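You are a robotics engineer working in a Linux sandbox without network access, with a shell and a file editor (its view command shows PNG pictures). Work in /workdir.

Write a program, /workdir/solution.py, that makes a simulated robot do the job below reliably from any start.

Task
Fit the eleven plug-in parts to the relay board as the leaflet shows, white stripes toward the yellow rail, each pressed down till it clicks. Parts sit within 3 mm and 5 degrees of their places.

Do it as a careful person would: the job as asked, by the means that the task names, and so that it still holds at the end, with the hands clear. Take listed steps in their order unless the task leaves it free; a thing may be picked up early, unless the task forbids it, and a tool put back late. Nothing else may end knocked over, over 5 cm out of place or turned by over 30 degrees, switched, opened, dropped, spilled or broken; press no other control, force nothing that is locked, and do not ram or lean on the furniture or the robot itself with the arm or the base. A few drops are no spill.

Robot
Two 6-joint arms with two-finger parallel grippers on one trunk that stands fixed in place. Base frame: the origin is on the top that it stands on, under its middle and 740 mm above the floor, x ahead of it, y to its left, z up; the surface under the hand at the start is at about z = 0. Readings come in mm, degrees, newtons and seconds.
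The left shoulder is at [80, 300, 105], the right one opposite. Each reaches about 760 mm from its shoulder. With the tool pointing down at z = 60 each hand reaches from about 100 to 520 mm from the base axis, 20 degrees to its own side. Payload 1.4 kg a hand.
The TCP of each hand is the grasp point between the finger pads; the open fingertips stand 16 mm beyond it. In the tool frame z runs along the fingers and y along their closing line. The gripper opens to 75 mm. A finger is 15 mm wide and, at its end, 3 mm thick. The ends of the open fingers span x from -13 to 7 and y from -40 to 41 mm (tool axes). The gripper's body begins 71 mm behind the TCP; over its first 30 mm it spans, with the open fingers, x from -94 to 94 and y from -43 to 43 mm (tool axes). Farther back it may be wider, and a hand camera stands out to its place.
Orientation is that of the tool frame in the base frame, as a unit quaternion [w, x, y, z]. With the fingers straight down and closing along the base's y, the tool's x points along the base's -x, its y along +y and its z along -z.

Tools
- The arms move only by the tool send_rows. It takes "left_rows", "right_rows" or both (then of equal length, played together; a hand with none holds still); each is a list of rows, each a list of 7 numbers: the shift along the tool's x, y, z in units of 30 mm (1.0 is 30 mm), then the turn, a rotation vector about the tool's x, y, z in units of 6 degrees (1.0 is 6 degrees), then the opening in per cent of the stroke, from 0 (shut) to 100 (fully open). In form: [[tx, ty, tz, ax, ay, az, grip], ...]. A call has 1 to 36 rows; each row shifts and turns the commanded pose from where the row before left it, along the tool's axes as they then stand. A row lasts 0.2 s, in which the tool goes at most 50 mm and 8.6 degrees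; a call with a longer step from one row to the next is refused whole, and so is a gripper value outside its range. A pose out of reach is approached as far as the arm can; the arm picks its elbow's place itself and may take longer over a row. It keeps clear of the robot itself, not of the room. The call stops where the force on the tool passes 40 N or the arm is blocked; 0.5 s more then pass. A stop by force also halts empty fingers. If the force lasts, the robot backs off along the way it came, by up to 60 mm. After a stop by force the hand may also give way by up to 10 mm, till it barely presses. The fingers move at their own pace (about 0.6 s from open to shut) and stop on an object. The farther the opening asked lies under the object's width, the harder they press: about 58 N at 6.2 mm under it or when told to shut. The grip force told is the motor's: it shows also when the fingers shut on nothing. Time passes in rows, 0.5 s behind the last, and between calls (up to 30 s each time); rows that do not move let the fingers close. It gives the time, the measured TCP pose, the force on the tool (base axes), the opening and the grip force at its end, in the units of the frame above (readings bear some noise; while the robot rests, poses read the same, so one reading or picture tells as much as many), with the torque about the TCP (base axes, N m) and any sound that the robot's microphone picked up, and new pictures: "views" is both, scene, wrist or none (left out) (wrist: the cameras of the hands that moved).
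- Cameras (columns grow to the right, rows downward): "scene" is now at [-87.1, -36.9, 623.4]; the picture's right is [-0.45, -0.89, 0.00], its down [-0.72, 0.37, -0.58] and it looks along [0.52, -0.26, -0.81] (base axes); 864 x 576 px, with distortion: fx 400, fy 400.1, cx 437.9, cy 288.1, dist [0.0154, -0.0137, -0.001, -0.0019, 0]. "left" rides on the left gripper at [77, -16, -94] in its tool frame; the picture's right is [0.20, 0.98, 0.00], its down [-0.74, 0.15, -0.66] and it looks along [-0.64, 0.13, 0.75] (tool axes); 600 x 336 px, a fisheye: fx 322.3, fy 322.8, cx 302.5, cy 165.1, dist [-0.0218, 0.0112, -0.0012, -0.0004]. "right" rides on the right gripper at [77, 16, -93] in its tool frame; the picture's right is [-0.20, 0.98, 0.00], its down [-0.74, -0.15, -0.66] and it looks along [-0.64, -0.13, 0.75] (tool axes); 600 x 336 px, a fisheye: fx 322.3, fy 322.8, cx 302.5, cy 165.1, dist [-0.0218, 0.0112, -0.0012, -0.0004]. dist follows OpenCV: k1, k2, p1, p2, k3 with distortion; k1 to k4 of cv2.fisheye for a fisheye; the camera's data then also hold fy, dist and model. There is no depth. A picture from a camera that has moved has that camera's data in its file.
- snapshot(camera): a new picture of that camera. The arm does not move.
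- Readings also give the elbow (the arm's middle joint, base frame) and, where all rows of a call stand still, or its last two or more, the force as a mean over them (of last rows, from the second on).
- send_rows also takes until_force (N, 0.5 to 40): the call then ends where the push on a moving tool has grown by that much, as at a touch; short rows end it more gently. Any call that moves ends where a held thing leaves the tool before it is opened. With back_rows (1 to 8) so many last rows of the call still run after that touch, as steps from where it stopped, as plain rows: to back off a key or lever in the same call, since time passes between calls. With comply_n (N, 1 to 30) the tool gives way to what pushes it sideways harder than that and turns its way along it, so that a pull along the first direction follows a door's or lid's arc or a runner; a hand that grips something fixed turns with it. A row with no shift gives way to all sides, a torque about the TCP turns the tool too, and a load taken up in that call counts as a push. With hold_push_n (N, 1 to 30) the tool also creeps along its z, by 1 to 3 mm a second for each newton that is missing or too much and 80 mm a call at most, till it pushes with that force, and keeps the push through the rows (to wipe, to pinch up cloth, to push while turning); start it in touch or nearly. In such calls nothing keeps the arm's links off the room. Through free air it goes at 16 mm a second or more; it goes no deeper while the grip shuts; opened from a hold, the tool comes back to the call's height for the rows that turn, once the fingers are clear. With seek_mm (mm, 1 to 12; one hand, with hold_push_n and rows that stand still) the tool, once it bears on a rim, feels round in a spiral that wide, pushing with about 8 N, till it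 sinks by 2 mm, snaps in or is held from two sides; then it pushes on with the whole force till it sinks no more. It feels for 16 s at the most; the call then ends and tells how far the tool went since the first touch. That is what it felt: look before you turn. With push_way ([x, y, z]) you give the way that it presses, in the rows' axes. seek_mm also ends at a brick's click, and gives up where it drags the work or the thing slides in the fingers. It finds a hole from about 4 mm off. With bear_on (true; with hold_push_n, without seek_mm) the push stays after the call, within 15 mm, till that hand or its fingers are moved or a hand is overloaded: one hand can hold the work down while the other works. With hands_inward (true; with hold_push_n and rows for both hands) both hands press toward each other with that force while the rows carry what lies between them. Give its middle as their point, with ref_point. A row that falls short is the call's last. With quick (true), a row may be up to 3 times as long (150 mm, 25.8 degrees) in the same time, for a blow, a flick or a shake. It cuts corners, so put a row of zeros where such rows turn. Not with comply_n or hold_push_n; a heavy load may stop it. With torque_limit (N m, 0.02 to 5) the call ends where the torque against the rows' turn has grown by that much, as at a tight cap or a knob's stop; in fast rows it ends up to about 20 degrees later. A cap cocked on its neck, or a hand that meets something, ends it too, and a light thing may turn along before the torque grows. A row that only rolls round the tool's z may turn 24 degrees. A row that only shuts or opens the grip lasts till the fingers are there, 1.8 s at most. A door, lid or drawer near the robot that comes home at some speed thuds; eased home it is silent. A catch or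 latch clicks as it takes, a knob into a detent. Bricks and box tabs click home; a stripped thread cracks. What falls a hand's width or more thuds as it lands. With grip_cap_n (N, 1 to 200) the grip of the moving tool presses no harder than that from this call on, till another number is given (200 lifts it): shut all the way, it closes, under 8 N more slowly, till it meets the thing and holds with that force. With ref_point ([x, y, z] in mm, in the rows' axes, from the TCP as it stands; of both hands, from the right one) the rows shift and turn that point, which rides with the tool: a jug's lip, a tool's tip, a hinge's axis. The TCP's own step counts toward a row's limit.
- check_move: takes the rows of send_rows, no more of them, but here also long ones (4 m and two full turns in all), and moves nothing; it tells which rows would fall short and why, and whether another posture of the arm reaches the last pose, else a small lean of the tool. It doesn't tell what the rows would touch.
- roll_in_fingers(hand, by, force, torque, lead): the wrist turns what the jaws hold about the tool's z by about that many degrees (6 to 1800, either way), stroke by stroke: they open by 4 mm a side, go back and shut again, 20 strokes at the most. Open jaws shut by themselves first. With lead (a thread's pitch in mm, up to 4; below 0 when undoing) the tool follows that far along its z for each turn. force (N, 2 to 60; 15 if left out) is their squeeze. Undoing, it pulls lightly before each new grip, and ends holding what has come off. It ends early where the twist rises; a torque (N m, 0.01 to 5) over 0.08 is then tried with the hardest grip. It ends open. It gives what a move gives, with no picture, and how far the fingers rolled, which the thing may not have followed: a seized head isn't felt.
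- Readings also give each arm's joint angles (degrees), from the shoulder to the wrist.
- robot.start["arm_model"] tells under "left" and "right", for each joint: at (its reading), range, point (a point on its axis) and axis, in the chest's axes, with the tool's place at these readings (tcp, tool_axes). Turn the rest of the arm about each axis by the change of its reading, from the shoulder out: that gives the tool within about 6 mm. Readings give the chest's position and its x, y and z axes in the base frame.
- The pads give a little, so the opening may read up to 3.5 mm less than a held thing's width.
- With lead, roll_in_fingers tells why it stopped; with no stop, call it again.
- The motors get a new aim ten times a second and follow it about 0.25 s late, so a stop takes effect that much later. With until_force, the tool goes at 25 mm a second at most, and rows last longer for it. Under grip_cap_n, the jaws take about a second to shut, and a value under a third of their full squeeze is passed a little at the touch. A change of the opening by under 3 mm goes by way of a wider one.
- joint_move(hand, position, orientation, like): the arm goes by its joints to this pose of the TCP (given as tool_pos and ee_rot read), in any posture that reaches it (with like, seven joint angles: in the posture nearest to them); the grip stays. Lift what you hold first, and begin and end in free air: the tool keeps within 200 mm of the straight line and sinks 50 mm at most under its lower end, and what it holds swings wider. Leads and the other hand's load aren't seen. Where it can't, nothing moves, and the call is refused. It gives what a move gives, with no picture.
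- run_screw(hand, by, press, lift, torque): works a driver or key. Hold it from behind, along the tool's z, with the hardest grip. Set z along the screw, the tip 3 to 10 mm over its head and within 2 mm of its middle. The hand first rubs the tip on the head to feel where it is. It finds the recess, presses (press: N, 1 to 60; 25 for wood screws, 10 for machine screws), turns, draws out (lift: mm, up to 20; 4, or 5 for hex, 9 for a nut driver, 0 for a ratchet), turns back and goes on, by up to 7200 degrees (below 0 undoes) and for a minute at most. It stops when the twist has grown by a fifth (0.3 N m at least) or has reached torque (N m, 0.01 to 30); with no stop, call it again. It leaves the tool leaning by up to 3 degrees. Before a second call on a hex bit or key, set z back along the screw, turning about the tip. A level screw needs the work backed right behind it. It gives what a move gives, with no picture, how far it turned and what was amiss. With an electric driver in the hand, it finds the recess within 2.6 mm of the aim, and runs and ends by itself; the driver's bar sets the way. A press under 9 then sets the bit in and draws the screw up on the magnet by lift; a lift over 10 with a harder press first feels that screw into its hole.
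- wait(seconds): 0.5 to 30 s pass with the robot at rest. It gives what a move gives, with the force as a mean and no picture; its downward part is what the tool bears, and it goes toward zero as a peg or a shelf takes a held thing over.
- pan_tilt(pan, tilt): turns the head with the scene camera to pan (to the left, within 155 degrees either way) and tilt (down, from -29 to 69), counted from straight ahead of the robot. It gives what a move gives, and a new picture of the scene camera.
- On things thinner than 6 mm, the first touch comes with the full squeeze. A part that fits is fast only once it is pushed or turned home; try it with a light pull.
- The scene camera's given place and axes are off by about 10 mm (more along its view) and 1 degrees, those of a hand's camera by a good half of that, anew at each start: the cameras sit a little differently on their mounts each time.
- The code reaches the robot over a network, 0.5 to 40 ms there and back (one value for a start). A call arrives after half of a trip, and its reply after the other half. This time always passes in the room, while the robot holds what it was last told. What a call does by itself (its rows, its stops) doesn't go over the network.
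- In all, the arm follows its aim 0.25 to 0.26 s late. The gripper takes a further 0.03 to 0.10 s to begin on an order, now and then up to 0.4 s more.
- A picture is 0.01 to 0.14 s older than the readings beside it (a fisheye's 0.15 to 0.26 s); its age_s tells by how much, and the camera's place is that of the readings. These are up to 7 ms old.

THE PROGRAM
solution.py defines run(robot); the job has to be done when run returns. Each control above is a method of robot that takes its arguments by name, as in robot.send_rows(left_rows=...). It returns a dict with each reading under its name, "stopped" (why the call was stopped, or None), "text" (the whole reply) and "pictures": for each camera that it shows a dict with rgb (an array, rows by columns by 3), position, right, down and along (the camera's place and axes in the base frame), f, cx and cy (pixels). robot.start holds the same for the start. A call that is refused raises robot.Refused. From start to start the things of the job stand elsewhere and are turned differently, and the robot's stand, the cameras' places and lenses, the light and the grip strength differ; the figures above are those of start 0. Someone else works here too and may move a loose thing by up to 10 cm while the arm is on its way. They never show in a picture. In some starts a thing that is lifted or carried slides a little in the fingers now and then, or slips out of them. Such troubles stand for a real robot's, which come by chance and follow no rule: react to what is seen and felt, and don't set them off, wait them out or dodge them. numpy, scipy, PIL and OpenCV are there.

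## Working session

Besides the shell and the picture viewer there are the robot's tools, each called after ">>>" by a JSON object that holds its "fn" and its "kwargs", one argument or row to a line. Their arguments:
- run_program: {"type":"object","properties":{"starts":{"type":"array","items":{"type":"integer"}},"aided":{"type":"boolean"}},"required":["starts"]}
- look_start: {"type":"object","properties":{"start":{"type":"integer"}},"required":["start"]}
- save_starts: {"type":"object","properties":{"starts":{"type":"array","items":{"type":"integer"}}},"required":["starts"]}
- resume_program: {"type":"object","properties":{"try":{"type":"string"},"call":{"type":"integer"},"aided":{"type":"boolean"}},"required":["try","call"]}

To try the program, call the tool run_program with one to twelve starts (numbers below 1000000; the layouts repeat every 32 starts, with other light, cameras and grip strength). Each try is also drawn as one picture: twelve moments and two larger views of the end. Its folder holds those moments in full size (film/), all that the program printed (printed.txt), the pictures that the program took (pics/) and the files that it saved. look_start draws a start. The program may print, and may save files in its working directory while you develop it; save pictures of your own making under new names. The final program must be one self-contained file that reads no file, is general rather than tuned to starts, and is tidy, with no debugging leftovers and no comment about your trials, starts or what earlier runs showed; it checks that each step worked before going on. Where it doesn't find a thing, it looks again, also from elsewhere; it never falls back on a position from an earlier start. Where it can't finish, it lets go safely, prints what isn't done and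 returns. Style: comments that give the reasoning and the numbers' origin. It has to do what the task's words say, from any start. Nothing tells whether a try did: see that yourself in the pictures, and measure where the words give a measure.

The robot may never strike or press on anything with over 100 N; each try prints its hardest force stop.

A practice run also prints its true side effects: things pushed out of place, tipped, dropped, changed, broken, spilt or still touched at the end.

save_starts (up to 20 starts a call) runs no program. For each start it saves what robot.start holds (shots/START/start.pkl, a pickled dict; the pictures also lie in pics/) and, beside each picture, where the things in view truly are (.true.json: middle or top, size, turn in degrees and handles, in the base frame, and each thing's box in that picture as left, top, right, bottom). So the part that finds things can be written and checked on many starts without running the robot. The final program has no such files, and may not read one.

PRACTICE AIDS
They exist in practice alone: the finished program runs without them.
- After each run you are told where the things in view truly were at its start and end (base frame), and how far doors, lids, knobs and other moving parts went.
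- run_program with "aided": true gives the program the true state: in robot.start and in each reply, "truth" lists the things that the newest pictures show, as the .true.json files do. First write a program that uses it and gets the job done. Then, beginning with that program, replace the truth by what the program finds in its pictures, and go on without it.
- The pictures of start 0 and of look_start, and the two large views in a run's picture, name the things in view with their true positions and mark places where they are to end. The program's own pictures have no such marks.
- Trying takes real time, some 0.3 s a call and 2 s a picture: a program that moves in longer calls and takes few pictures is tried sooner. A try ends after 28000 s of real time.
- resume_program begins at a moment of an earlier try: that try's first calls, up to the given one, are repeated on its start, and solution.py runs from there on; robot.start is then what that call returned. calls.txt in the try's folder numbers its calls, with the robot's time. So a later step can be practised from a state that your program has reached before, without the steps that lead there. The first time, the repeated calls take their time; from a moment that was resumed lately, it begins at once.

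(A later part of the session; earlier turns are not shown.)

```bash
cd /workdir; grep -A32 "^== F1 call" runs/036_start74/log.txt | cut -c1-250; echo; grep -A26 "^== K4 call" runs/036_start80/log.txt | cut -c1-200; echo; grep -A26 "^== K3 call" runs/036_start95/log.txt | cut -c1-200;  grep -A14 "^== F2 call" runs/036_start95/log.txt | cut -c1-200; grep -A14 "^== F2 call" runs/036_start80/log.txt | cut -c1-200
```

```text
== F1 call 179 pic 42 t 403 cpu 89
inspect 46 red [338.3 -86.3  12. ] -> red fuse [336.5 -69.1  10. ] yaw -127 tilt 75 | true red fuse [333.0, -66.0, 9.0] 51.0 109
  recheck 47 [ 1.6  0.2 -0.4  0.1 -2.7 -0.6] 0.78/0.57/676 red fuse [338.  -68.9   9.6] yaw -128 tilt 78 | true red fuse [333.0, -66.0, 9.0] 51.0 109
  picked 199 right  width 29.1 of 30.0 [-0.  -2.  14.2] [-0.  -1.  -0.3]
  load 48 True [-0.3  0.2  0.7  0.4  3.  -0.2] 0.89/0.42/645 0.80/0.25/645
  load 49 True [-0.5  0.1  0.4  0.5  1.8 -0.4] 0.51/0.59/414 0.54/0.69/435
  approach 210 short 5.2 [-0.3 -3.1  8.6]
  recheck 50 [-1.1 -4.4  0.1 -0.1 -0.2 -2.7] 0.86/0.37/649 red fuse [ 260.9 -432.6    4.2] yaw 164 tilt 87 | true red fuse [263.0, -422.0, 5.0] -17.0 88
  set down 214
  recheck 51 [-0.1  4.3  1.7 -0.1 -0.  -0.6] 0.79/0.56/750 red fuse [ 260.8 -428.3    5.9] yaw 163 tilt 87 | true red fuse [263.0, -422.0, 5.0] -17.0 88
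  picked 223 right  width 28.0 of 30.0 [ 0.   0.  20.2] [-0.  -0.8 -0.6]
  load 52 True [ 0.8  0.3 -0.6  0.2  0.6  0.1] 0.63/0.52/586 0.73/0.54/613
  load 53 True [-0.4 -0.   0.  -0.1  0.1  0.1] 0.92/0.46/766 0.91/0.36/751
  load 54 True [-0.1 -0.   0.2  0.  -0.3 -0.3] 0.89/0.50/751 0.89/0.46/762
   ! 240 {'stopped': '3 (right hand): the arm was blocked; the commanded pose is now the measured one'}
  push 241 red fuse True 3:7.3 o3:7.3 7:5.6 12:1.9 17:-1.0 22:8.2 end [ 7.   2.1  8.8  0.3 -3.1  1.1] F [ 0.4 -0.2 -0.2] z [ 0.6  0.6 -0.6]
  pressed on 255 red fuse False 
PRINT setback at F1: the red fuse does not click in F1
 X 258 55 recheck the red fuse is not where it was 0.60/0.22/280
 X 258 55 pick the red fuse is not where it was 0.60/0.22/280
PRINT setback at F1: the red fuse is not where it was
inspect 57 red [ 411.1 -142.7   36. ] -> red fuse [ 411.9 -123.2   34.7] yaw -31 tilt 115 | true red fuse [412.0, -123.0, 34.0] -31.0 116
  recheck 58 [-0.   0.5 -0.4 -1.3  0.5 -0.3] 0.48/0.87/563 red fuse [ 411.9 -122.7   34.4] yaw -31 tilt 114 | true red fuse [412.0, -123.0, 34.0] -31.0 116
  picked 273 right  width 27.9 of 30.0 [-0. -2. 18.] [-0.  -1.   0.3]
  load 59 True [-0.3  0.1 -0.8 -0.2  0.6  0.6] 0.64/0.74/643 0.57/0.47/540
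PRINT setback at F1: the red fuse cannot go anywhere as it is held
  approach 279 short 6.0 [-0.2 -1.5  6.9]
  aside 281 {} [  53.3 -138.3   11.2]
inspect 61 red [  53.3 -138.3   11.2] -> red fuse [  51.8 -125.6    4.5] yaw 134 tilt 88 | true red fuse [53.0, -126.0, 5.0] -46.0 88
  recheck 62 [ 0.2 -1.3  1.4  0.3 -0.3 -0.2] 0.92/0.67/892 red fuse [  52.  -126.9    5.9] yaw 134 tilt 89 | true red fuse [53.0, -126.0, 5.0] -46.0 88
  picked 294 right  width 28.0 of 30.0 [ 0.  2. 18.] [0.  1.  0.3]
  load 63 True [ 0.1  0.3 -0.4  0.  -1.4 -0.2] 0.91/0.57/807 0.91/0.57/814
  load 64 True [-0.2  0.1 -0.3  0.   2.2 -0.2] 0.89/0.49/763 0.89/0.52/770

== K4 call 427 pic 91 t 783 cpu 182
inspect 95 blue [ 810.8 -465.8   12. ] -> blue relay [ 780.7 -454.9   13.2] yaw -128 tilt 90 | true blue rela [780.0, -455.0, 14.0] -128.0 90
  recheck 96 [ 0.8  0.9 -0.8  0.3 -0.2  0.2] 0.80/0.60/1009 blue relay [ 781.5 -454.    12.4] yaw -127 tilt 90 | true blue rela [780.0, -455.0, 14.0] -128.0 90
  dragged 455 right [-46. -46.   0.] [ 0.9  0.1 -0.4] [ 0.  -1.  -0.2] [-16.5  52.3  77.8 -11.7 -17.7 -87.4]
inspect 100 blue [ 751.2 -509.3   13.4] -> blue relay [ 713.3 -499.1   13.1] yaw -126 tilt 89 | true blue rela [713.0, -499.0, 14.0] -127.0 90
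  recheck 101 [-0.2  0.4  0.5 -0.6  0.  -0.8] 0.83/0.76/772 blue relay [ 713.2 -498.7   13.5] yaw -127 tilt 89 | true blue rela [713.0, -499.0, 14.0] -127.0 90
  picked 475 right rough width 20.4 of 24.0 [-0.8 -1.7 17. ] [-0.1  0.6  0.8]
  approach 480 short 2.0 [-3.2  2.4  3.1]
  aside 482 {'topple': False} [  96.5 -126.8   11.4]
 X 483 101 inspect no free way 0.83/0.76/772
PRINT setback at K4: no free way
inspect 104 blue [  96.5 -126.8   11.4] -> blue relay [  82.9 -109.8   13.7] yaw 43 tilt 90 | true blue rela [83.0, -110.0, 14.0] 43.0 90
  recheck 105 [ 0.7 -0.6 -0.   0.6  0.8  0.1] 0.76/0.75/923 blue relay [  83.6 -110.4   13.7] yaw 43 tilt 89 | true blue rela [83.0, -110.0, 14.0] 43.0 90
  picked 502 right  width 20.3 of 20.6 [ 0.  10.  14.2] [0.  1.  0.3]
  load 106 True [-1.1  0.3  0.2 -0.1  1.1  0.4] 0.61/0.29/568 0.73/0.09/521
  load 107 True [-0.4 -0.1  0.3 -0.6  1.1 -0.3] 0.22/0.34/238 0.47/0.02/265
  approach 512 short 6.1 [-1.3 -2.1  6.8]
 X 516 108 recheck the blue relay is not where it was 0.17/0.48/292
 X 516 108 set_down the blue relay is not where it was 0.17/0.48/292
PRINT setback at K4: the blue relay is not where it was
look round 111 blu(253,-477) gre(244,-146) gre(394,-347) gre(492,-428) 2 0
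inspect 116 blue [ 253.7 -477.6   12. ] -> blue relay [ 242.4 -455.5   13.2] yaw 149 tilt 91 | true blue rela [242.0, -455.0, 14.0] 149.0 90
  recheck 117 [ 0.2 -0.1  1.   0.1  0.4  0.8] 0.43/0.48/505 blue relay [ 242.6 -455.7   14.3] yaw 150 tilt 91 | true blue rela [242.0, -455.0, 14.0] 149.0 90
  picked 546 right  width 20.1 of 20.6 [ 0.   7.  24.7] [ 0.   0.8 -0.6]
  load 118 True [-0.1  0.3 -0.5  0.5 -0.1  0.4] 0.80/0.67/883 0.77/0.61/859
  load 119 True [-0.  -0.1 -0.5  0.2 -1.   0.3] 0.94/0.58/994 0.93/0.48/979
  load 120 True [ 0.  -0.  -0.1  0.2 -0.3  0.1] 0.93/0.69/1005 0.91/0.47/975

== K3 call 461 pic 97 t 893 cpu 212
inspect 99 orange [241.2 -17.8  12. ] -> orange relay [267.7 -42.5  19.2] yaw 130 tilt 0 | true orange re [267.0, -42.0, 19.0] 129.0 0
inspect 101 blue [205.  -13.9  12. ] -> blue relay [217.6 -12.2  19.2] yaw 139 tilt 0 | true blue rela [218.0, -12.0, 19.0] 139.0 0
  recheck 102 [-0.4  0.6  0.   0.5  0.5 -0.4] 0.98/0.88/1231 orange relay [267.3 -41.9  19.2] yaw 129 tilt 1 | true orange re [267.0, -42.0, 19.0] 129.0 0
  picked 483 right  width 25.9 of 27.0 [-1.   0.  27.8] [ 0.  0. -1.]
  load 103 True [-0.7  0.   0.6 -0.2  0.6 -0. ] 0.88/0.81/1100 0.89/0.82/1101
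PRINT setback at K3: the orange relay has slipped out
inspect 109 orange [ 395.5 -224.3   12. ] -> orange relay [ 413.2 -222.3   53.5] yaw -139 tilt 109 | true orange re [413.0, -224.0, 50.0] -5.0 90
  recheck 110 [-0.9  0.2 -0.5  0.4 -1.4  1. ] 0.80/0.14/597 orange relay [ 412.4 -222.1   53. ] yaw -138 tilt 109 | true orange re [413.0, -224.0, 50.0] -5.0 90
 X 515 110 pick the fingers closed to 0.5 mm, not 22.0 0.80/0.14/597
PRINT setback at K3: the fingers closed to 0.5 mm, not 22.0
inspect 116 orange [ 387.9 -213.1   53.5] -> orange relay [ 501.4 -176.    13.4] yaw -149 tilt 91 | true orange re [500.0, -175.0, 14.0] -149.0 90
  recheck 117 [ 0.3 -1.1 -0.2 -0.2  0.2  0.9] 0.70/0.91/885 orange relay [ 501.6 -177.1   13.2] yaw -148 tilt 91 | true orange re [500.0, -175.0, 14.0] -149.0 90
  picked 542 right  width 20.1 of 20.6 [-0.  -7.  24.8] [-0.  -0.7 -0.7]
  load 118 True [-0.7 -0.2 -0.7 -0.1  1.2 -0.1] 0.95/0.78/831 0.88/0.63/968
  load 119 True [ 0.3  0.1 -0.2  0.2  0.3 -0. ] 1.00/0.88/961 1.00/0.86/945
  approach 553 short 3.8 [ 0.3 -0.2  5.7]
  recheck 120 [-0.4 -0.1  0.6  0.  -0.  -0.1] 1.00/0.91/945 orange relay [285.6  60.5  19.8] yaw 75 tilt 0 | true orange re [286.0, 60.0, 19.0] 75.0 0
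  set down 557
  recheck 121 [ 0.6 -0.6 -0.9 -0.2 -0.  -0. ] 0.96/0.88/1106 orange relay [286.2  59.9  18.9] yaw 75 tilt 0 | true orange re [286.0, 60.0, 19.0] 75.0 0
  picked 567 right  width 20.1 of 20.6 [-0.  -1.  27.8] [ 0.  0. -1.]
  load 122 True [-0.2  0.1 -0.4  0.5  0.1 -0.2] 0.79/0.77/905 0.79/0.79/908
  load 123 True [ 0.4 -0.1 -0.4 -0.1  0.5  0.1] 1.00/0.72/1156 1.00/0.76/1160
  load 124 True [ 0.2  0.  -0.3  0.1 -0.1  0. ] 1.00/0.74/1161 1.00/0.77/1161
  push 584 orange relay True 3:5.6 o3:5.1 7:2.8 12:0.9 17:-2.0! end [ 0.2  0.9 -2.   0.3  0.2  0.3] F [-1.3 -0.9 14.7] z [ 0.  0. -1.]
  seated 125 orange relay True 1.00/0.89/1162 0.45/0.72/610
== K4 call 590 pic 125 t 1136 cpu 281
== F2 call 297 pic 68 t 633 cpu 161
inspect 70 yellow [ 515.7 -325.1   12. ] -> yellow fuse [ 544.2 -333.    13.7] yaw 79 tilt 123 | true yellow fu [544.0, -333.0, 12.0] -101.0 123
inspect 72 blue [ 487.3 -348.7   12. ] -> blue relay [ 497.4 -377.9   18.9] yaw -34 tilt 1 | true blue rela [497.0, -377.0, 19.0] -34.0 0
  recheck 73 [-0.   0.1 -0.3 -0.1  0.7 -0.4] 0.94/0.69/878 yellow fuse [ 544.2 -332.8   13.2] yaw 78 tilt 122 | true yellow fu [544.0, -333.0, 12.0] -101.0 123
  picked 322 right  width 29.1 of 30.0 [ 0.  2. 18.] [0.  1.  0.3]
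  load 74 True [  6.5   0.2   3.8   0.3 -37.7  -1. ] 0.42/0.16/344 0.67/0.42/612
PRINT setback at F2: the yellow fuse cannot go anywhere as it is held
  approach 329 short 2.4 [ 0.1 -0.3  2.9]
  aside 331 {} [ 261.9 -415.4   12.5]
inspect 76 yellow [ 261.9 -415.4   12.5] -> yellow fuse [ 288.7 -428.3    4.1] yaw 21 tilt 88 | true yellow fu [288.0, -429.0, 5.0] -160.0 88
  recheck 77 [ 0.1 -1.   1.  -0.9 -0.2 -0.3] 0.91/0.67/808 yellow fuse [ 288.8 -429.3    5.1] yaw 20 tilt 89 | true yellow fu [288.0, -429.0, 5.0] -160.0 88
  picked 348 right  width 27.5 of 30.0 [ 0.   2.  14.2] [ 0.   1.  -0.3]
  load 78 True [-0.2  0.2  0.3  0.2 -0.1 -0.1] 0.88/0.53/646 0.87/0.42/602
  load 79 True [-0.  -0.   0.1 -0.1 -0.3  0. ] 0.94/0.64/729 0.94/0.63/731
  approach 357 short 6.5 [-0.5  0.5  7.1]
== F2 call 217 pic 53 t 453 cpu 125
inspect 55 yellow [ 590.9 -517.1   12. ] -> yellow fuse [ 574.  -513.9    4.5] yaw 74 tilt 89 | true yellow fu [573.0, -514.0, 5.0] -106.0 88
  recheck 56 [-0.3 -0.2 -0.3 -0.3 -0.9  0. ] 0.93/0.73/767 yellow fuse [ 573.7 -514.2    4.2] yaw 74 tilt 90 | true yellow fu [573.0, -514.0, 5.0] -106.0 88
  picked 233 right  width 29.0 of 30.0 [ 0.   1.  14.2] [ 0.   0.9 -0.5]
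  load 57 True [-0.1  0.3 -0.8 -0.2  1.5  0.4] 0.69/0.90/490 0.80/0.50/378
PRINT setback at F2: the yellow fuse cannot go anywhere as it is held
  approach 240 short 6.1 [-2.   1.6  6.9]
  aside 242 {} [ 101.  -134.6    6. ]
inspect 59 yellow [ 101.  -134.6    6. ] -> yellow fuse [  88.9 -117.2    4.5] yaw -121 tilt 88 | true yellow fu [89.0, -117.0, 5.0] 59.0 88
inspect 61 orange [ 74.9 -86.6  12. ] -> orange relay [ 55.4 -66.3  18.9] yaw -155 tilt 1 | true orange re [55.0, -66.0, 19.0] -156.0 0
  recheck 62 [-0.1  0.5 -0.1 -0.1 -0.  -0.4] 0.94/0.71/912 yellow fuse [  88.8 -116.6    4.2] yaw -121 tilt 88 | true yellow fu [89.0, -117.0, 5.0] 59.0 88
  picked 262 right  width 29.1 of 30.0 [ 0.  2. 12.] [ 0.   1.  -0.3]
  load 63 True [-1.4 -0.2  0.1  0.4  0.5 -0.8] 0.90/0.47/773 0.90/0.41/762
  load 64 True [-0.3  0.   0.5  0.2  0.5 -0.2] 0.79/0.43/668 0.80/0.46/669
  approach 271 short 4.1 [-0.2 -0.1  4.9]
```

```bash
cd /workdir; wc -l src/*; ls dev; ls runs | tail -12
```

```text
   218 src/10_geometry.py
    71 src/20_models.py
   124 src/22_parts.py
   238 src/30_picture.py
   282 src/40_arm.py
   138 src/44_survey.py
   200 src/46_room.py
   134 src/50_find.py
   204 src/52_locate.py
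    59 src/54_spot.py
   274 src/60_cell.py
   196 src/64_inventory.py
   131 src/70_grasp.py
   138 src/72_rough.py
    69 src/74_plan.py
   223 src/78_hands.py
   409 src/82_job.py
  3108 total
ba2.py
ba_board.py
ba_fing.py
ba_parts.py
base0.py
bench_locate.py
bench_recheck.py
boards.pkl
build.py
cases.py
ds.py
dv.py
ed.py
eng0.py
exp1.py
exp10.py
exp11.py
exp12.py
exp2.py
exp22.py
exp3.py
exp4.py
exp5.py
exp6.py
exp7.py
exp8.py
exp9.py
exp_fr.py
exp_res.py
exp_rp.py
exp_x.py
fake.py
kfit.py
lag.py
lg.sh
lib.py
lib_old.py
mont.py
plans.py
rec.py
replay8.py
res.sh
see.py
sfit.py
sights.py
smoke.py
030_start19
031_start19
032_start19
033_start18
033_start21
033_start29
034_start18
035_start18
036_start74
036_start80
036_start89
036_start95
```

```bash
cd /workdir; cat src/82_job.py
```

```text
# ------------------------------------------------------------------------------- the job

# The steps of force, in N, with which a part is pressed. Terminal blocks click at 3 to 7 N,
# the others at 7 to 22 N; the robot stops at 40.
PRESSES = (7, 12, 17, 22, 27)


class Job(Hands):
    """Fits the parts one by one, in the leaflet's order."""

    def __init__(self, robot):
        super().__init__(robot)
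        # Grasps that were tried to no avail, by kind: the arm, and the tool's pose.
        self.failures = collections.defaultdict(list)
        self.fetched, self.dragged, self.false_spots = collections.Counter(), collections.Counter(), []

    def first_look(self):
        """Use the pictures of the start, while the arms still stand as they show them."""
        pictures = self.robot.start["pictures"]
        scene = self.develop(pictures["scene"])
        for hand, arm in self.arms.items():
            self.sight_fingers(self.develop(pictures[hand], arm))
        self.find_fixtures(scene)

    def prepare(self):
        """Find the fixtures, calibrate the arm that has the board, and spot the parts."""
        for heading in (0, -35, 35, -70, 70):
            if not self.leaflet:
                self.find_fixtures(self.overlook(400 * about_z(heading)[:, 0]))
        if not self.leaflet:
            raise Setback("the board or the leaflet is not to be seen")
        self.look_round()
        self.make_ready(self.fitter)
        self.board.doubt = 1.0
        for block in self.look_round():
            self.look_down(self.fitter, block.middle)

    def make_ready(self, arm):
        if arm not in self.calibrated:
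            self.calibrate(arm, 7 if arm is self.fitter else 5)
            self.calibrated.add(arm)

    # ---- finding

    def known(self, kind):
        """A part of this kind whose pose is known, after looking at the spots of its colour."""
        def remoteness(thing):
            seen_before = sum(np.linalg.norm(thing.middle - point) < 40 for point in self.false_spots)
            return np.linalg.norm(thing.middle - self.board.middle) + 1000 * seen_before

        for _ in range(8):
            parts = [part for part in self.parts if part.kind is kind]
            spots = [spot for spot in self.spots if spot.colour == kind.colour]
            if parts or not spots:
                break
            self.examine(min(spots, key=remoteness))
        return min(parts, key=remoteness, default=None)

    def examine(self, spot):
        """Inspect a spot with the nearer arm, and with the other if that leaves it unclear."""
        for arm in sorted(self.arms.values(), key=lambda arm: arm is not self.nearest_arm(spot.middle)):
            if np.linalg.norm(spot.middle - arm.base) < 800:
                self.make_ready(arm)
                part = self.inspect(spot, arm)
                if part:
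                    return part
                if not self.seen_unclearly:
                    break
        self.false_spots.append(spot.middle)
        self.forget_spots(spot.colour, spot.middle)
        return None

    def find(self, kind):
        """A part of this kind, or None. If none is known, look round with the head, and then with
        the hands at all that the head cannot see to be bare bench."""
        part = self.known(kind)
        if not part:
            self.look_round()
            part = self.known(kind)
        hidden = BENCH_GRID[self.on_bench(BENCH_GRID) & ~self.clear_now]
        while not part and len(hidden) > 12:
            crowd = [len(near) for near in KDTree(hidden).query_ball_point(hidden, 90)]
            point = hidden[np.argmax(crowd)]
            arm = self.nearest_arm(point)
            self.make_ready(arm)
            picture = self.look_down(arm, point)
            distances = np.linalg.norm(hidden - point, axis=1)
            looked_at = np.array([distance < 60 or distance < 130 and bool(picture and self.unhidden(picture, other + 12 * UP))
                                  for other, distance in zip(hidden, distances)])
            hidden, part = hidden[~looked_at], self.known(kind)
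        return part

    # ---- bringing a part to its socket

    def seats(self, name, kind):
        seat = self.board.pose @ seat_of(name, kind)[0]
        return np.array([seat] if kind.striped else [seat, seat @ pose(about_z(180))])

    def shunned(self, arm, kind, tools):
        """A cost for grasps that are like ones that have failed."""
        costs = np.zeros(len(tools))
        for hand, tool in self.failures[kind]:
            turned = np.abs(tools[:, :3, :3] - tool[:3, :3]).sum((1, 2))
            costs += (hand is arm) * 4 * np.exp(-turned / 1.5) * (np.linalg.norm(tools[:, :3, 3] - tool[:3, 3], axis=1) < 50)
        return costs

    def advance(self, name, part):
        """One step with a part: into its socket, or to where that is easier."""
        kind = part.kind
        for spot in [spot for spot in self.spots if np.linalg.norm(spot.middle - part.middle) < 75]:
            if spot in self.spots:
                self.examine(spot)
        if part not in self.parts:
            return
        plan = Plan(self, kind, self.seats(name, kind), [part])
        tools = part.pose @ plan.grasps.frames
        picks = plan.picks(part, lambda arm: self.shunned(arm, kind, tools) + (arm is not self.fitter))
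        for _, arm, index in picks[:25]:
            if self.can_reach(arm, plan.rooms[arm], tools[index], plan.grasps.widths[index] + 6):
                self.failures[kind].append((arm, tools[index]))
                self.pick(arm, part, plan.grasps.frames[index], plan.grasps.widths[index])
                return self.deliver(arm, name, plan, plan.grasps.seating[index])
        hindrance = self.in_the_way(plan, part)
        if isinstance(hindrance, Spot):
            return self.examine(hindrance)
        return self.shift_roughly(hindrance or part)

    def in_the_way(self, plan, part):
        """The loose thing, if any, that keeps the hand from the seat however it holds the part."""
        others = sorted((thing for thing in (*self.parts, *self.spots) if thing is not part),
                        key=lambda thing: np.linalg.norm(thing.middle - plan.seats[0, :3, 3]))
        for count in range(min(len(others), 5) + 1):
            freer = Plan(self, plan.kind, plan.seats, [part, *others[:count]]) if count else plan
            if (freer.stops[1] < np.inf).any():
                return others[count - 1] if count else None
        return None

    def can_reach(self, arm, room, tool, opening):
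        hover = way_out(room, tool, opening)
        if hover is not None and self.can_go(arm, arm.postures_for(hover), opening):
            self.make_ready(arm)
            return True
        return False

    def shift_roughly(self, part):
        """Fetch or drag a part that no proper grasp can take where it lies, or that is in the way."""
        kind, options = part.kind, []
        rooms = {arm: self.room(arm, [part], alone=True) for arm in self.arms.values()}
        for arm, room in rooms.items():
            options += [(cost, arm, tool, width, None) for cost, tool, width in rough_grasps(room, part)]
            for rank, shift in enumerate(drag_shifts(room, part)[:12:3]):
                # A drag only makes ready for a grasp, and each further one promises less.
                extra = 5 + (rank + self.dragged[kind]) / 2
                options += [(cost + extra, arm, tool, 0.0, shift) for cost, tool in drag_touches(room, part, shift)]
        options.sort(key=lambda option: option[0] + self.shunned(option[1], kind, option[2][None])[0])
        for _, arm, tool, width, shift in options[:150]:
            if self.can_reach(arm, rooms[arm], tool, width and width + 3):
                self.failures[kind].append((arm, tool))
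                if shift is not None:
                    self.dragged[kind] += 1
                    return self.drag(arm, part, tool, shift)
                self.pick(arm, part, inverse(part.pose) @ tool, width, rough=True)
                # If fetching it once has not helped, it lies on a side that no grasp can undo.
                self.fetched[kind] += 1
                return self.put_aside(arm, topple=self.fetched[kind] % 2 == 0)
        self.lose(part)
        raise Setback(f"no way to get at the {kind.name}")

    def deliver(self, arm, name, plan, may_seat):
        load = arm.load
        self.look_at_load(arm)
        for is_seat, frame in plan.destinations(arm, load, may_seat):
            tool = frame @ inverse(load.in_tool)
            hover = shifted(tool, 32 * UP) if is_seat else way_out(plan.rooms[arm], tool, load.width, load)
            if hover is not None and self.can_go(arm, arm.postures_for(hover)):
                if not is_seat:
                    return self.set_down(arm, frame)
                return self.insert(arm, name, inverse(self.board.pose) @ frame)
        raise Setback(f"the {load.kind.name} cannot go anywhere as it is held")

    # ---- plugging in

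    def aim(self, arm, seat):
        """The tool's pose when the load is home, from one picture of both load and socket."""
        picture = self.look_at_load(arm)
        others = [*self.bodies([self.board]), arm.load.body(picture.tool)]
        fit = Fit([picture], BOARD, self.board.pose, stiffness(2.5, 0.8), (8, 5, 3, 2, 2), others,
                  pivot=apply(self.board.pose, seat[:3, 3]))
        target = (fit.pose if fit.share > 0.3 else self.board.pose) @ seat @ inverse(arm.load.in_tool)
        if hold_costs(self.room(arm), shifted(target, 2 * UP)[None], arm.load.width, 0.5)[0] == np.inf:
            raise Setback(f"the {arm.load.kind.name} cannot be seated as it now sits")
        return target

    def insert(self, arm, name, seat):
        """Plug the load into its socket till it clicks."""
        load = arm.load
        for attempt in range(3):
            # A green part that has slid in the fingers does not show that over the green board.
            if attempt and load.kind.colour == "green":
                self.show_load(arm)
            if not attempt or load.kind.colour == "green":
                self.go(arm, arm.postures_for(shifted(self.board.pose @ seat @ inverse(load.in_tool), 32 * UP)))
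                arm.slide(shifted(self.aim(arm, seat), 19 * UP), rest=1)
            target = self.aim(arm, seat)
            arm.slide(shifted(target, 16 * UP), rest=1)
            arm.settle(shifted(target, 13 * UP), 1.0)
            arm.slide(shifted(target, 9 * UP), 2, rest=1)
            if self.push_home(arm, target):
                break
            arm.slide(shifted(target, 20 * UP), 6, rest=1)
            arm.settle(shifted(target, 20 * UP), 6)
        else:
            self.leave(arm)
            raise Setback(f"the {load.kind.name} does not go into {name}")
        part = self.let_go(arm, self.board.pose @ seat)
        if not arm.has_clicked:
            self.press_on(arm, part)
        if not arm.has_clicked:
            raise Setback(f"the {load.kind.name} does not click in {name}")
        self.parts.remove(part)
        self.fitted[name] = part
        self.confirm(name, arm, [self.snap(arm)])

    def push_home(self, arm, target):
        """Let the pins feel for their slots, then press harder and harder. True at the click, or
        if the part has gone all the way in without one."""
        pins, arm.sounds = arm.load.in_tool[:3, 3], ""
        start = shifted(target, 7 * UP)
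        arm.bear([start], [-3 * UP], pins, rest=2)
        for sideways in (1.6, 2.4, 3.2):
            # Against the friction of pins and joints, 2.4 N move the part about 3 mm.
            angles = np.radians(np.arange(30, 361, 30))
            circle = np.c_[sideways * np.cos(angles), sideways * np.sin(angles), np.full(12, -3)]
            arm.bear([start] * 13, [*circle, -3 * UP], pins)
            self.check_grip(arm)
            here, heights = arm.tool, [(arm.tool - target)[2, 3]]
            # What sinks past the seat without a click is beside the socket.
            if heights[0] < -2.5 and "snap" not in arm.sounds:
                break
            for force in PRESSES:
                if "snap" in arm.sounds:
                    break
                arm.bear([shifted(here, (1 - heights[0]) * UP)], [-force * UP], pins)
                heights.append((arm.tool - target)[2, 3])
                # Pins that stand on the socket's floor are not forced.
                if force >= 12 and heights[-1] > max(heights[-2] - 1, 5):
                    break
            if "snap" in arm.sounds or len(heights) > 3 and heights[3] < 2:
                return True
        return False

    def let_go(self, arm, frame):
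        """Leave the load in its socket. A terminal block's catch holds only a few newtons, so the
        fingers open while they still bear on it."""
        load, here = arm.load, arm.tool
        arm.bear([here], [-3 * UP], load.in_tool[:3, 3])
        arm.load, arm.opening = None, load.width + 7
        arm.bear([here], [-1 * UP], load.in_tool[:3, 3])
        self.leave(arm)
        self.parts.append(Thing(load.kind, load.kind.shape, frame, doubt=0.5))
        return self.parts[-1]

    def press_on(self, arm, part):
        """Held two degrees askew, a part does not catch, or springs out again. Let go, it levels
        itself in its socket, and the shut fingertips can press it home."""
        top = apply(part.pose, (0, 1.5, part.shape.high[2]))
        axes = about_z(heading_of(top - arm.base)) @ ATTITUDES
        tools = np.array([pose(rotation, top - touch) for rotation, touch in zip(axes, first_touch(axes))])
        costs = hold_costs(self.room(arm, [part]), tools, 0.0, 0) + push_costs(arm, tools, part.pose[None])
        tool = tools[np.argmin(costs + np.abs(arm.postures_for(tools) - arm.posture).max(1) / 200)]
        self.go(arm, arm.postures_for(shifted(tool, 25 * UP)), 0)
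        arm.slide(shifted(tool, 7 * UP), 10, rest=1)
        arm.settle(shifted(tool, 5 * UP), 1.0)
        for force in (3, *PRESSES):
            if not arm.has_clicked and arm.tool[2, 3] > tool[2, 3] - 8:
                arm.bear([tool], [-force * UP], apply(inverse(tool), top))
        arm.slide(shifted(tool, 35 * UP), 14, rest=1)
        arm.send([], opening=STROKE, rest=1)

    # ---- checking

    def shows_seated(self, part, pictures):
        """Whether the pictures show a part in its seat, and its stripe on the right side."""
        bodies = self.bodies([part])
        crops = [Crop(picture, part.middle, part.kind.colour, bodies) for picture in pictures]
        right, wrong = (Guess(part.kind, part.pose @ pose(about_z(angle)), False, crops, bodies, stiffness(1.5, 0.7))
                        for angle in (0, 180))
        return (right.filled + 1.5 * right.fit.share > 1.0 and is_seated(right.pose, part)
                and (not part.kind.striped or right.merit > 0.97 * wrong.merit))

    def confirm(self, name, arm, pictures):
        """Make sure of a part that has clicked. If in doubt, it is inspected like a loose one; it
        counts as loose if it is then found elsewhere, or is gone."""
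        part = self.fitted[name]
        if pictures and self.shows_seated(part, pictures):
            return
        del self.fitted[name]
        try:
            found = self.inspect(Spot(part.kind.colour, part.middle, 500), arm)
        except Setback:
            found, self.seen_unclearly = None, True
        # A green part is hard to make out on the green board, so there the click is believed.
        unsure = not found and (self.seen_unclearly or part.kind.colour == "green")
        if not (unsure or found and is_seated(found.pose, part)):
            raise Setback(f"the {part.kind.name} is not seated in {name}")
        self.parts = [other for other in self.parts if other is not found]
        self.forget_spots(part.kind.colour, part.middle)
        self.fitted[name] = part

    def review(self):
        """Look the whole board over from above."""
        arm = self.fitter
        pictures = [self.look_down(arm, apply(self.board.pose, (x, 0, PCB_TOP))) for x in (-60, 60)]
        for name in list(self.fitted):
            with self.trying(name):
                self.confirm(name, arm, [picture for picture in pictures if picture])

    # ---- the whole

    @property
    def troubles(self):
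        """A picture that shows nothing of use can leave a fit without data: a setback too."""
        return Setback, self.robot.Refused, ValueError, IndexError, cv2.error

    @contextlib.contextmanager
    def trying(self, what):
        """After a setback the hands are made free, and the job goes on."""
        try:
            yield
        except self.troubles as trouble:
            print(f"setback at {what}: {trouble}")
            self.free_hands()

    def free_hands(self):
        """Draw the hands out from between things and set down what they hold: on a bare place,
        or as a last resort straight below, so that nothing is ever dropped."""
        for arm, last_resort in itertools.product(self.arms.values(), (False, False, False, True)):
            try:
                self.check_grip(arm)
                spheres = arm.load and arm.load.spheres
                if not arm.parked and self.room(arm, travel=True).gaps(arm.posture[None], arm.width, spheres).min() < 0:
                    self.leave(arm)
                if arm.load and last_resort:
                    height = apply(arm.tool, spheres[:, :3])[:, 2].min()
                    self.lose(self.lower_and_release(arm, shifted(arm.tool, -height * UP)))
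                elif arm.load:
                    self.put_aside(arm)
            except self.troubles as trouble:
                print(f"setback at freeing the {arm.hand} hand: {trouble}")

    def fit(self, name, kind):
        """A part may have to be dragged, fetched, turned and handed over before it can go in."""
        for _ in range(10):
            with self.trying(name):
                part = self.find(kind)
                if not part:
                    print(f"no {kind.name} is to be found")
                    break
                self.advance(name, part)
            if name in self.fitted:
                del self.failures[kind], self.fetched[kind], self.dragged[kind]
                break

    def fit_all(self, step):
        """What fails is tried again after the rest of its step, which may have been in the way."""
        for name in 2 * list(step):
            if name not in self.fitted:
                self.fit(name, KINDS[step[name]])

    def assemble(self):
        with self.trying("the first look"):
            self.first_look()
        for _ in range(3):
            with self.trying("getting ready"):
                self.prepare()
                break
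        else:
            return
        for step in STEPS:
            self.fit_all(step)
        with self.trying("the last look"):
            self.review()
        self.fit_all(PARTS)

    def work(self):
        try:
            self.assemble()
            for arm in 2 * list(self.arms.values()):
                with self.trying("drawing back"):
                    if self.leaflet and not arm.parked:
                        self.park(arm)
        except Stuck as stuck:
            print(stuck)
            with contextlib.suppress(Stuck):
                self.free_hands()
        left = [f"{name} ({kind})" for name, kind in PARTS.items() if name not in self.fitted]
        print("not fitted: " + ", ".join(left) if left else "all eleven parts are fitted")


def is_seated(frame, part):
    """The task's limits: 3 mm and 5 degrees. A fuse fits either way round."""
    miss = inverse(part.pose) @ frame
    angle = min(angle_of(about_z(spin) @ miss[:3, :3]) for spin in ((0,) if part.kind.striped else (0, 180)))
    return np.linalg.norm(apply(miss, part.shape.middle) - part.shape.middle) < 3 and angle < 5


def run(robot):
    Job(robot).work()
```

```bash
cd /workdir; cat src/78_hands.py src/74_plan.py
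```

```text
# ------------------------------------------------------------------------ handling parts

def in_axes(frame, information):
    """An information matrix that is given in a frame's axes, in those of the base."""
    axes = np.kron(np.eye(2), frame[:3, :3])
    return axes @ information @ axes.T


class Hands(Inventory):
    """Takes parts up and sets them down. Each step is aimed from a picture taken just before."""

    def approach(self, arm, target):
        """A slow straight move that ends at a touch. Gives how far it stayed short, in mm. The
        joints' friction alone can stop it once, so only a try that gains nothing is a touch."""
        way = unit((target - arm.tool)[:3, 3])
        for _ in range(4):
            before = arm.tool
            arm.slide(target, 10, rest=1, until_force=13)
            short, gained = (target - arm.tool)[:3, 3] @ way, (arm.tool - before)[:3, 3] @ way
            if short < 1.2:
                return 0.0
            if gained < 0.7 and (arm.reply["stopped"] or arm.force @ way < -5):
                break
        arm.relax()
        return short

    def leave(self, arm, without=()):
        """Draw the hand out from between things."""
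        room = self.room(arm, without)
        for distance in (40, 20):
            end = way_out(room, arm.tool, arm.width, arm.load, distance)
            if end is not None:
                return arm.slide(end, 14, rest=1)
        return arm.slide(shifted(arm.tool, -30 * arm.tool[:3, 2]), 10, rest=1)

    def recheck(self, picture, part):
        """Fit a part anew in a close picture. If it is not as it was, it becomes a spot again."""
        bodies = self.bodies([part])
        crop = Crop(picture, part.middle, part.kind.colour, bodies)
        moved = crop.likeliest(part.kind, part.pose, grid_in((-12, -12, 0), (12, 12, 0), 2), UP, (-6, 0, 6), part.middle)
        guess = max((Guess(part.kind, start, part.resting, [crop], bodies, part.prior(2.5, 3, 1.2, 0.7))
                     for start in (part.pose, moved)), key=lambda guess: guess.filled + 1.5 * guess.fit.share)
        # With its own colour behind it, too little of a part stands out to speak against it.
        if guess.filled + 1.5 * guess.fit.share < (0.65 if guess.telling < 200 else 1.2 if guess.fit.share < 0.3 else 1.05):
            self.lose(part)
            self.notice(picture)
            raise Setback(f"the {part.kind.name} is not where it was")
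        self.notice(picture, sure=part)
        return guess.pose

    def lose(self, part, shift=0.0):
        """The part has to be looked at again before anything more is done with it."""
        if part in self.parts:
            self.parts.remove(part)
        self.spots.append(Spot(part.kind.colour, part.middle + shift, 500))

    def reach_for(self, arm, part, tool, opening):
        """Bring the fingers to a pose at a part, aimed anew from 40 mm away. Gives the part's
        pose in the tool frame."""
        hover = way_out(self.room(arm, [part], alone=True), tool, opening)
        if hover is None:
            raise Setback("no straight way to the part")
        self.go(arm, arm.postures_for(hover), opening)
        way, grasp = hover[:3, 3] - tool[:3, 3], inverse(part.pose) @ tool
        seen = self.recheck(self.snap(arm), part)
        tool = within_reach(arm, seen @ grasp)
        arm.slide(within_reach(arm, shifted(tool, 0.7 * way)), rest=1)
        short = self.approach(arm, tool)
        # Shut fingers, which are to drag the part, may as well bear on pins that stand up.
        if short > (4 if opening else 8):
            self.leave(arm, [part])
            self.lose(part)
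            raise Setback(f"the fingers met something {short:.0f} mm early")
        arm.settle(shifted(tool, (short and short + 0.7) * unit(way)), 1.2)
        return inverse(arm.tool) @ seen

    def pick(self, arm, part, grasp, width, rough=False):
        """Take a part by a grasp (the tool's pose in the part's frame) and lift it."""
        room, tool = self.room(arm, [part], alone=True), part.pose @ grasp
        # Open as wide as leaves the fingers as far from other things as from the part.
        plays = np.array([8, 6, 4.5, 3, 2, 1.5])
        free = [room.gaps(arm.postures_for(tool[None]), width + 2 * play)[0] for play in plays]
        free = [gap[:-1].min() if gap[-1] > min(free[-1][-1], 1.5) - 0.3 else -1 for gap in free]
        opening = min(width + 2 * plays[np.argmax(np.minimum(free, plays))], STROKE)
        in_tool = self.reach_for(arm, part, tool, opening)
        arm.send([], opening=0, rest=1, grip_cap_n=25 if rough else 200)
        # The pads give by up to 3.5 mm.
        if not (arm.width > 4 if rough else width - 4.5 < arm.width < width + 2.5):
            felt = arm.width
            arm.send([], opening=opening, rest=1)
            self.leave(arm, [part])
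            self.lose(part)
            raise Setback(f"the fingers closed to {felt:.1f} mm, not {width:.1f}")
        self.parts.remove(part)
        arm.load = Load(part.kind, in_tool if rough else squared_up(in_tool, grasp), arm.width + 1 if rough else width)
        self.leave(arm)
        self.check_grip(arm)

    def sight_load(self, picture, load):
        """Find how the part now sits in the fingers. It can slide between the pads and turn about
        their closing line, but hardly in other ways. False if it is not made out."""
        kind, tool = load.kind, picture.tool
        expected, pivot = tool @ load.in_tool, apply(tool, (0, 0, 8))
        bodies = self.bodies()
        crop = Crop(picture, apply(expected, kind.shape.middle), kind.colour, bodies)
        slides = grid_in((-10, 0, -8), (10, 0, 12), 2) @ tool[:3, :3].T
        start, spin = expected, 1
        if kind.name == "buzzer":
            # Held by its round can, it can also spin about that.
            start, spin = crop.likeliest(kind, expected, slides[np.linalg.norm(slides, axis=1) < 3], expected[:3, 2],
                                         range(-60, 61, 5), apply(expected, kind.shape.solids[2][1].mean(0))), 3
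        slid = crop.likeliest(kind, start, slides, tool[:3, 1], range(-40, 41, 5), pivot)
        kept, moved = (Guess(kind, frame, False, [crop], bodies, in_axes(tool, stiffness([s, 0.5, s], [1, 2 * s, spin])))
                       for frame, s in ((expected, 1.0), (slid, 3)))
        # The farther it would have slid, the more clearly that has to show.
        angle, distance = angle_of(inverse(expected) @ moved.pose), np.linalg.norm(moved.middle - kept.middle)
        due = max((0.04 + 0.004 * angle + 0.01 * distance) * kept.merit, angle + 8 * distance)
        guess = moved if moved.merit > kept.merit + due and moved.fit.share > kept.fit.share - 0.02 else kept
        load.in_tool = inverse(tool) @ guess.pose
        # With its own colour behind it, too little of a part stands out to speak against it.
        return guess.filled + 1.5 * guess.fit.share > 0.65 or guess.telling < 200

    def look_at_load(self, arm):
        """A picture in which the load has been found anew."""
        self.check_grip(arm)
        picture = self.snap(arm)
        if abs(arm.width - arm.load.width + 1) > 3.5 or not self.sight_load(picture, arm.load):
            raise Setback(f"the {arm.load.kind.name} sits amiss in the fingers")
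        return picture

    def show_load(self, arm):
        """Carry the load to the nearest place where the camera sees no board behind it, and find
        it anew there."""
        start, load = arm.tool, arm.load
        eye = (start @ self.survey.mount(arm.hand))[:3, 3]
        rays = unit(apply(start @ load.in_tool, load.kind.shape.hull) - eye)
        for shift in sorted(grid_in((-240, -240, 30), (240, 240, 90), 30), key=np.linalg.norm):
            posture = arm.postures_for(shifted(start, shift))
            if ((cast([self.board.body], eye + shift, rays)[1] < 0).all() and arm.spare(posture) > 3
                    and self.room(arm, travel=True).clearance(posture[None], load.width, load.spheres)[0] > 10
                    and self.can_go(arm, posture)):
                self.go(arm, posture)
                self.look_at_load(arm)
                return

    def set_down(self, arm, frame):
        """Set the load down in a pose, and see how it has come to rest."""
        load = arm.load
        hover = way_out(self.room(arm, alone=True), frame @ inverse(load.in_tool), load.width, load)
        if hover is None:
            raise Setback("no straight way down")
        self.go(arm, arm.postures_for(hover))
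        picture = self.look_at_load(arm)
        self.notice(picture, [load.body(picture.tool)])
        tool = frame @ inverse(load.in_tool)
        if hold_costs(self.room(arm), shifted(tool, 1.5 * UP)[None], load.width, 1)[0] == np.inf:
            raise Setback("the part cannot be set down as it now sits")
        arm.slide(shifted(tool, 7 * UP), 14, rest=1)
        part = self.lower_and_release(arm, tool)
        flat = laid_flat(load.kind, part.pose, self.ground)
        if flat is not None:
            part.pose, part.resting = flat, True
        part.pose = self.recheck(self.snap(arm), part)

    def lower_and_release(self, arm, tool):
        """Lower the load till it bears on the bench, and let go of it."""
        load = arm.load
        self.approach(arm, shifted(tool, -6 * UP))
        self.check_grip(arm)
        part = Thing(load.kind, load.kind.shape, arm.tool @ load.in_tool, False, 1.5)
        arm.load = None
        arm.send([], opening=load.width + 12, rest=1)
        self.leave(arm)
        self.parts.append(part)
        return part

    def put_aside(self, arm, topple=False):
        """Set the load down on a bare place as it hangs in the fingers, or if need be with these
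        nearer to upright. To `topple` it, it is tilted so far that it falls onto another side."""
        load, room, held = arm.load, self.room(arm, alone=True), arm.tool[:3, :3]
        upright = rotvec_of(turn_between(held[:, 2], -UP))
        choices = ([held @ about_y(angle) for angle in (70, -70, 45, -37)] if topple
                   else [turn(share * upright) @ held for share in (0, 0.3, 0.6, 1)])
        axes = np.array([about_z(heading) @ choice for choice in choices for heading in range(0, 360, 15)])
        lowest = np.vstack([load.spheres, finger_spheres(load.width + 12)])
        heights = -(axes[:, 2] @ lowest[:, :3].T - lowest[:, 3]).min(1)
        tools = np.array([[pose(rotation, place + (height + 0.5) * UP) for rotation, height in zip(axes, heights)]
                          for place in self.bare_places()]).reshape(-1, len(axes), 4, 4)
        costs = hold_costs(room, tools, load.width, 6) + np.repeat([0, 3, 5, 6], 24)
        costs += np.linalg.norm(tools[..., :3, 3] - self.fitter.base, axis=-1) / 200
        for index in np.argsort(costs.ravel())[:30]:
            tool = tools.reshape(-1, 4, 4)[index]
            hover = way_out(room, tool, load.width, load) if costs.flat[index] < np.inf else None
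            if hover is not None and self.can_go(arm, arm.postures_for(hover)):
                self.go(arm, arm.postures_for(hover))
                return self.lose(self.lower_and_release(arm, tool))
        raise Setback("no place to put the part")

    def drag(self, arm, part, tool, shift):
        """Draw a part along the bench: the fingertips grip better on it than it does on the bench."""
        raised = shifted(tool, 3 * UP)
        self.reach_for(arm, part, raised, 0.0)
        start, tip = shifted(arm.tool, -3 * UP), (0, 0, FINGERTIP)
        arm.bear([start] * 3, [-4 * UP] * 3, tip)
        level, length = apply(arm.tool, tip)[2], np.linalg.norm(shift)
        for shares in np.array_split(np.linspace(0, 1, int(length / 3)), round(length / 15)):
            arm.bear([shifted(start, share * shift) for share in shares], [2 * unit(shift) - 4 * UP] * len(shares), tip)
            # Fingertips that sink have skidded off the part.
            if apply(arm.tool, tip)[2] < level - 5:
                break
        gone = (arm.tool - start)[:3, 3] * [1, 1, 0]
        self.leave(arm, [part])
        self.lose(part, gone)


def within_reach(arm, tool):
    """The pose itself, or one up to 6 mm nearer to the arm's base if that is needed."""
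    inward = unit((arm.base - tool[:3, 3]) * [1, 1, 0])
    for distance in np.arange(0, 6.1, 0.5):
        if arm.spare(arm.postures_for(shifted(tool, distance * inward))) > 0.5:
            return shifted(tool, distance * inward)
    raise Setback("the part is out of reach")

# ------------------------------------------------------------------- planning a part's way

class Plan:
    """The cheapest way of a part into its seat, if need be by way of bare places on the bench,
    where it is set down to be taken anew or by the other hand."""

    REGRASP = 3.0       # what one more setting down costs, next to the costs of `hold_costs`
    PLAY = 3.0          # the least room between an open finger and the part

    def __init__(self, cell, kind, seats, without=()):
        self.cell, self.kind, self.seats, self.grasps = cell, kind, seats, grasps_on(kind)
        self.rooms = {arm: cell.room(arm, without, alone=True) for arm in cell.arms.values()}
        self.seating = {}
        for arm in self.rooms:
            costs = np.where(self.grasps.seating, self.holding(arm, seats), np.inf)
            seat, grasp = np.nonzero(costs < np.inf)
            costs[seat, grasp] += push_costs(arm, seats[seat] @ self.grasps.frames[grasp], seats[seat])
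            self.seating[arm] = costs.min(0)

    def holding(self, arm, frames):
        """Costs of holding the part in each of these poses (rows) by each grasp (columns)."""
        return hold_costs(self.rooms[arm], frames[:, None] @ self.grasps.frames, self.grasps.widths, self.PLAY)

    def stops(self):
        """Poses in which the part can be set down, the cost of going on from each, and for each
        arm the cost of bringing it there, and on, by each grasp."""
        kind, frames, risks = self.kind, [], []
        # A fuse cannot stand on its blades, and a part on its top gains nothing.
        ways = [way for way in kind.lying[:5] if kind.striped or abs(way[2, 0]) < 0.1 and way[2, 2] < 0.5]
        for place, way, heading in itertools.product(self.cell.bare_places(), ways, range(0, 360, 15)):
            axes = about_z(heading) @ way
            middle, lowest = axes @ kind.shape.middle, (kind.shape.hull @ axes[2]).min()
            frames.append(pose(axes, place - (*middle[:2], lowest)))
            risks.append(self.REGRASP + (way[2, 2] < 0.5))
        frames = np.array(frames).reshape(-1, 4, 4)
        holds = {arm: self.holding(arm, frames) for arm in self.rooms}
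        onward = self.seating
        for _ in range(3):
            values = risks + np.min([(holds[arm] + self.grasps.costs + onward[arm]).min(1) for arm in holds], 0)
            onward = {arm: np.minimum(self.seating[arm], (holds[arm] + values[:, None]).min(0, initial=np.inf))
                      for arm in holds}
        return frames, values, onward

    def picks(self, part, penalty):
        """The arms and grasps to take the part with, and their costs, cheapest first."""
        here = {arm: self.holding(arm, part.pose[None])[0] + self.grasps.costs + penalty(arm) for arm in self.rooms}
        costs = {arm: here[arm] + self.seating[arm] for arm in here}
        # A way by a bare place costs 7 or so at the least; it need not be planned if it cannot win.
        if min(cost.min() for cost in costs.values()) > 7:
            costs = {arm: here[arm] + self.stops[2][arm] for arm in here}
        return sorted(((cost[index], arm, index) for arm, cost in costs.items()
                       for index in np.flatnonzero(cost < np.inf)), key=lambda entry: entry[0])

    def destinations(self, arm, load, may_seat=True):
        """Where a part, held as it is, can go: (is a seat, pose), the best first."""
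        def costs(frames):
            return hold_costs(self.rooms[arm], frames @ inverse(load.in_tool), load.width, self.PLAY - 1)

        seating = costs(self.seats) if may_seat else np.full(len(self.seats), np.inf)
        for index in np.argsort(seating + push_costs(arm, self.seats @ inverse(load.in_tool), self.seats)):
            if seating[index] < 6:
                yield True, self.seats[index]
        frames, values, _ = self.stops
        staging = costs(frames) + np.minimum(values, 100)
        for index in np.argsort(staging)[:20]:
            if staging[index] < np.inf:
                yield False, frames[index]
```

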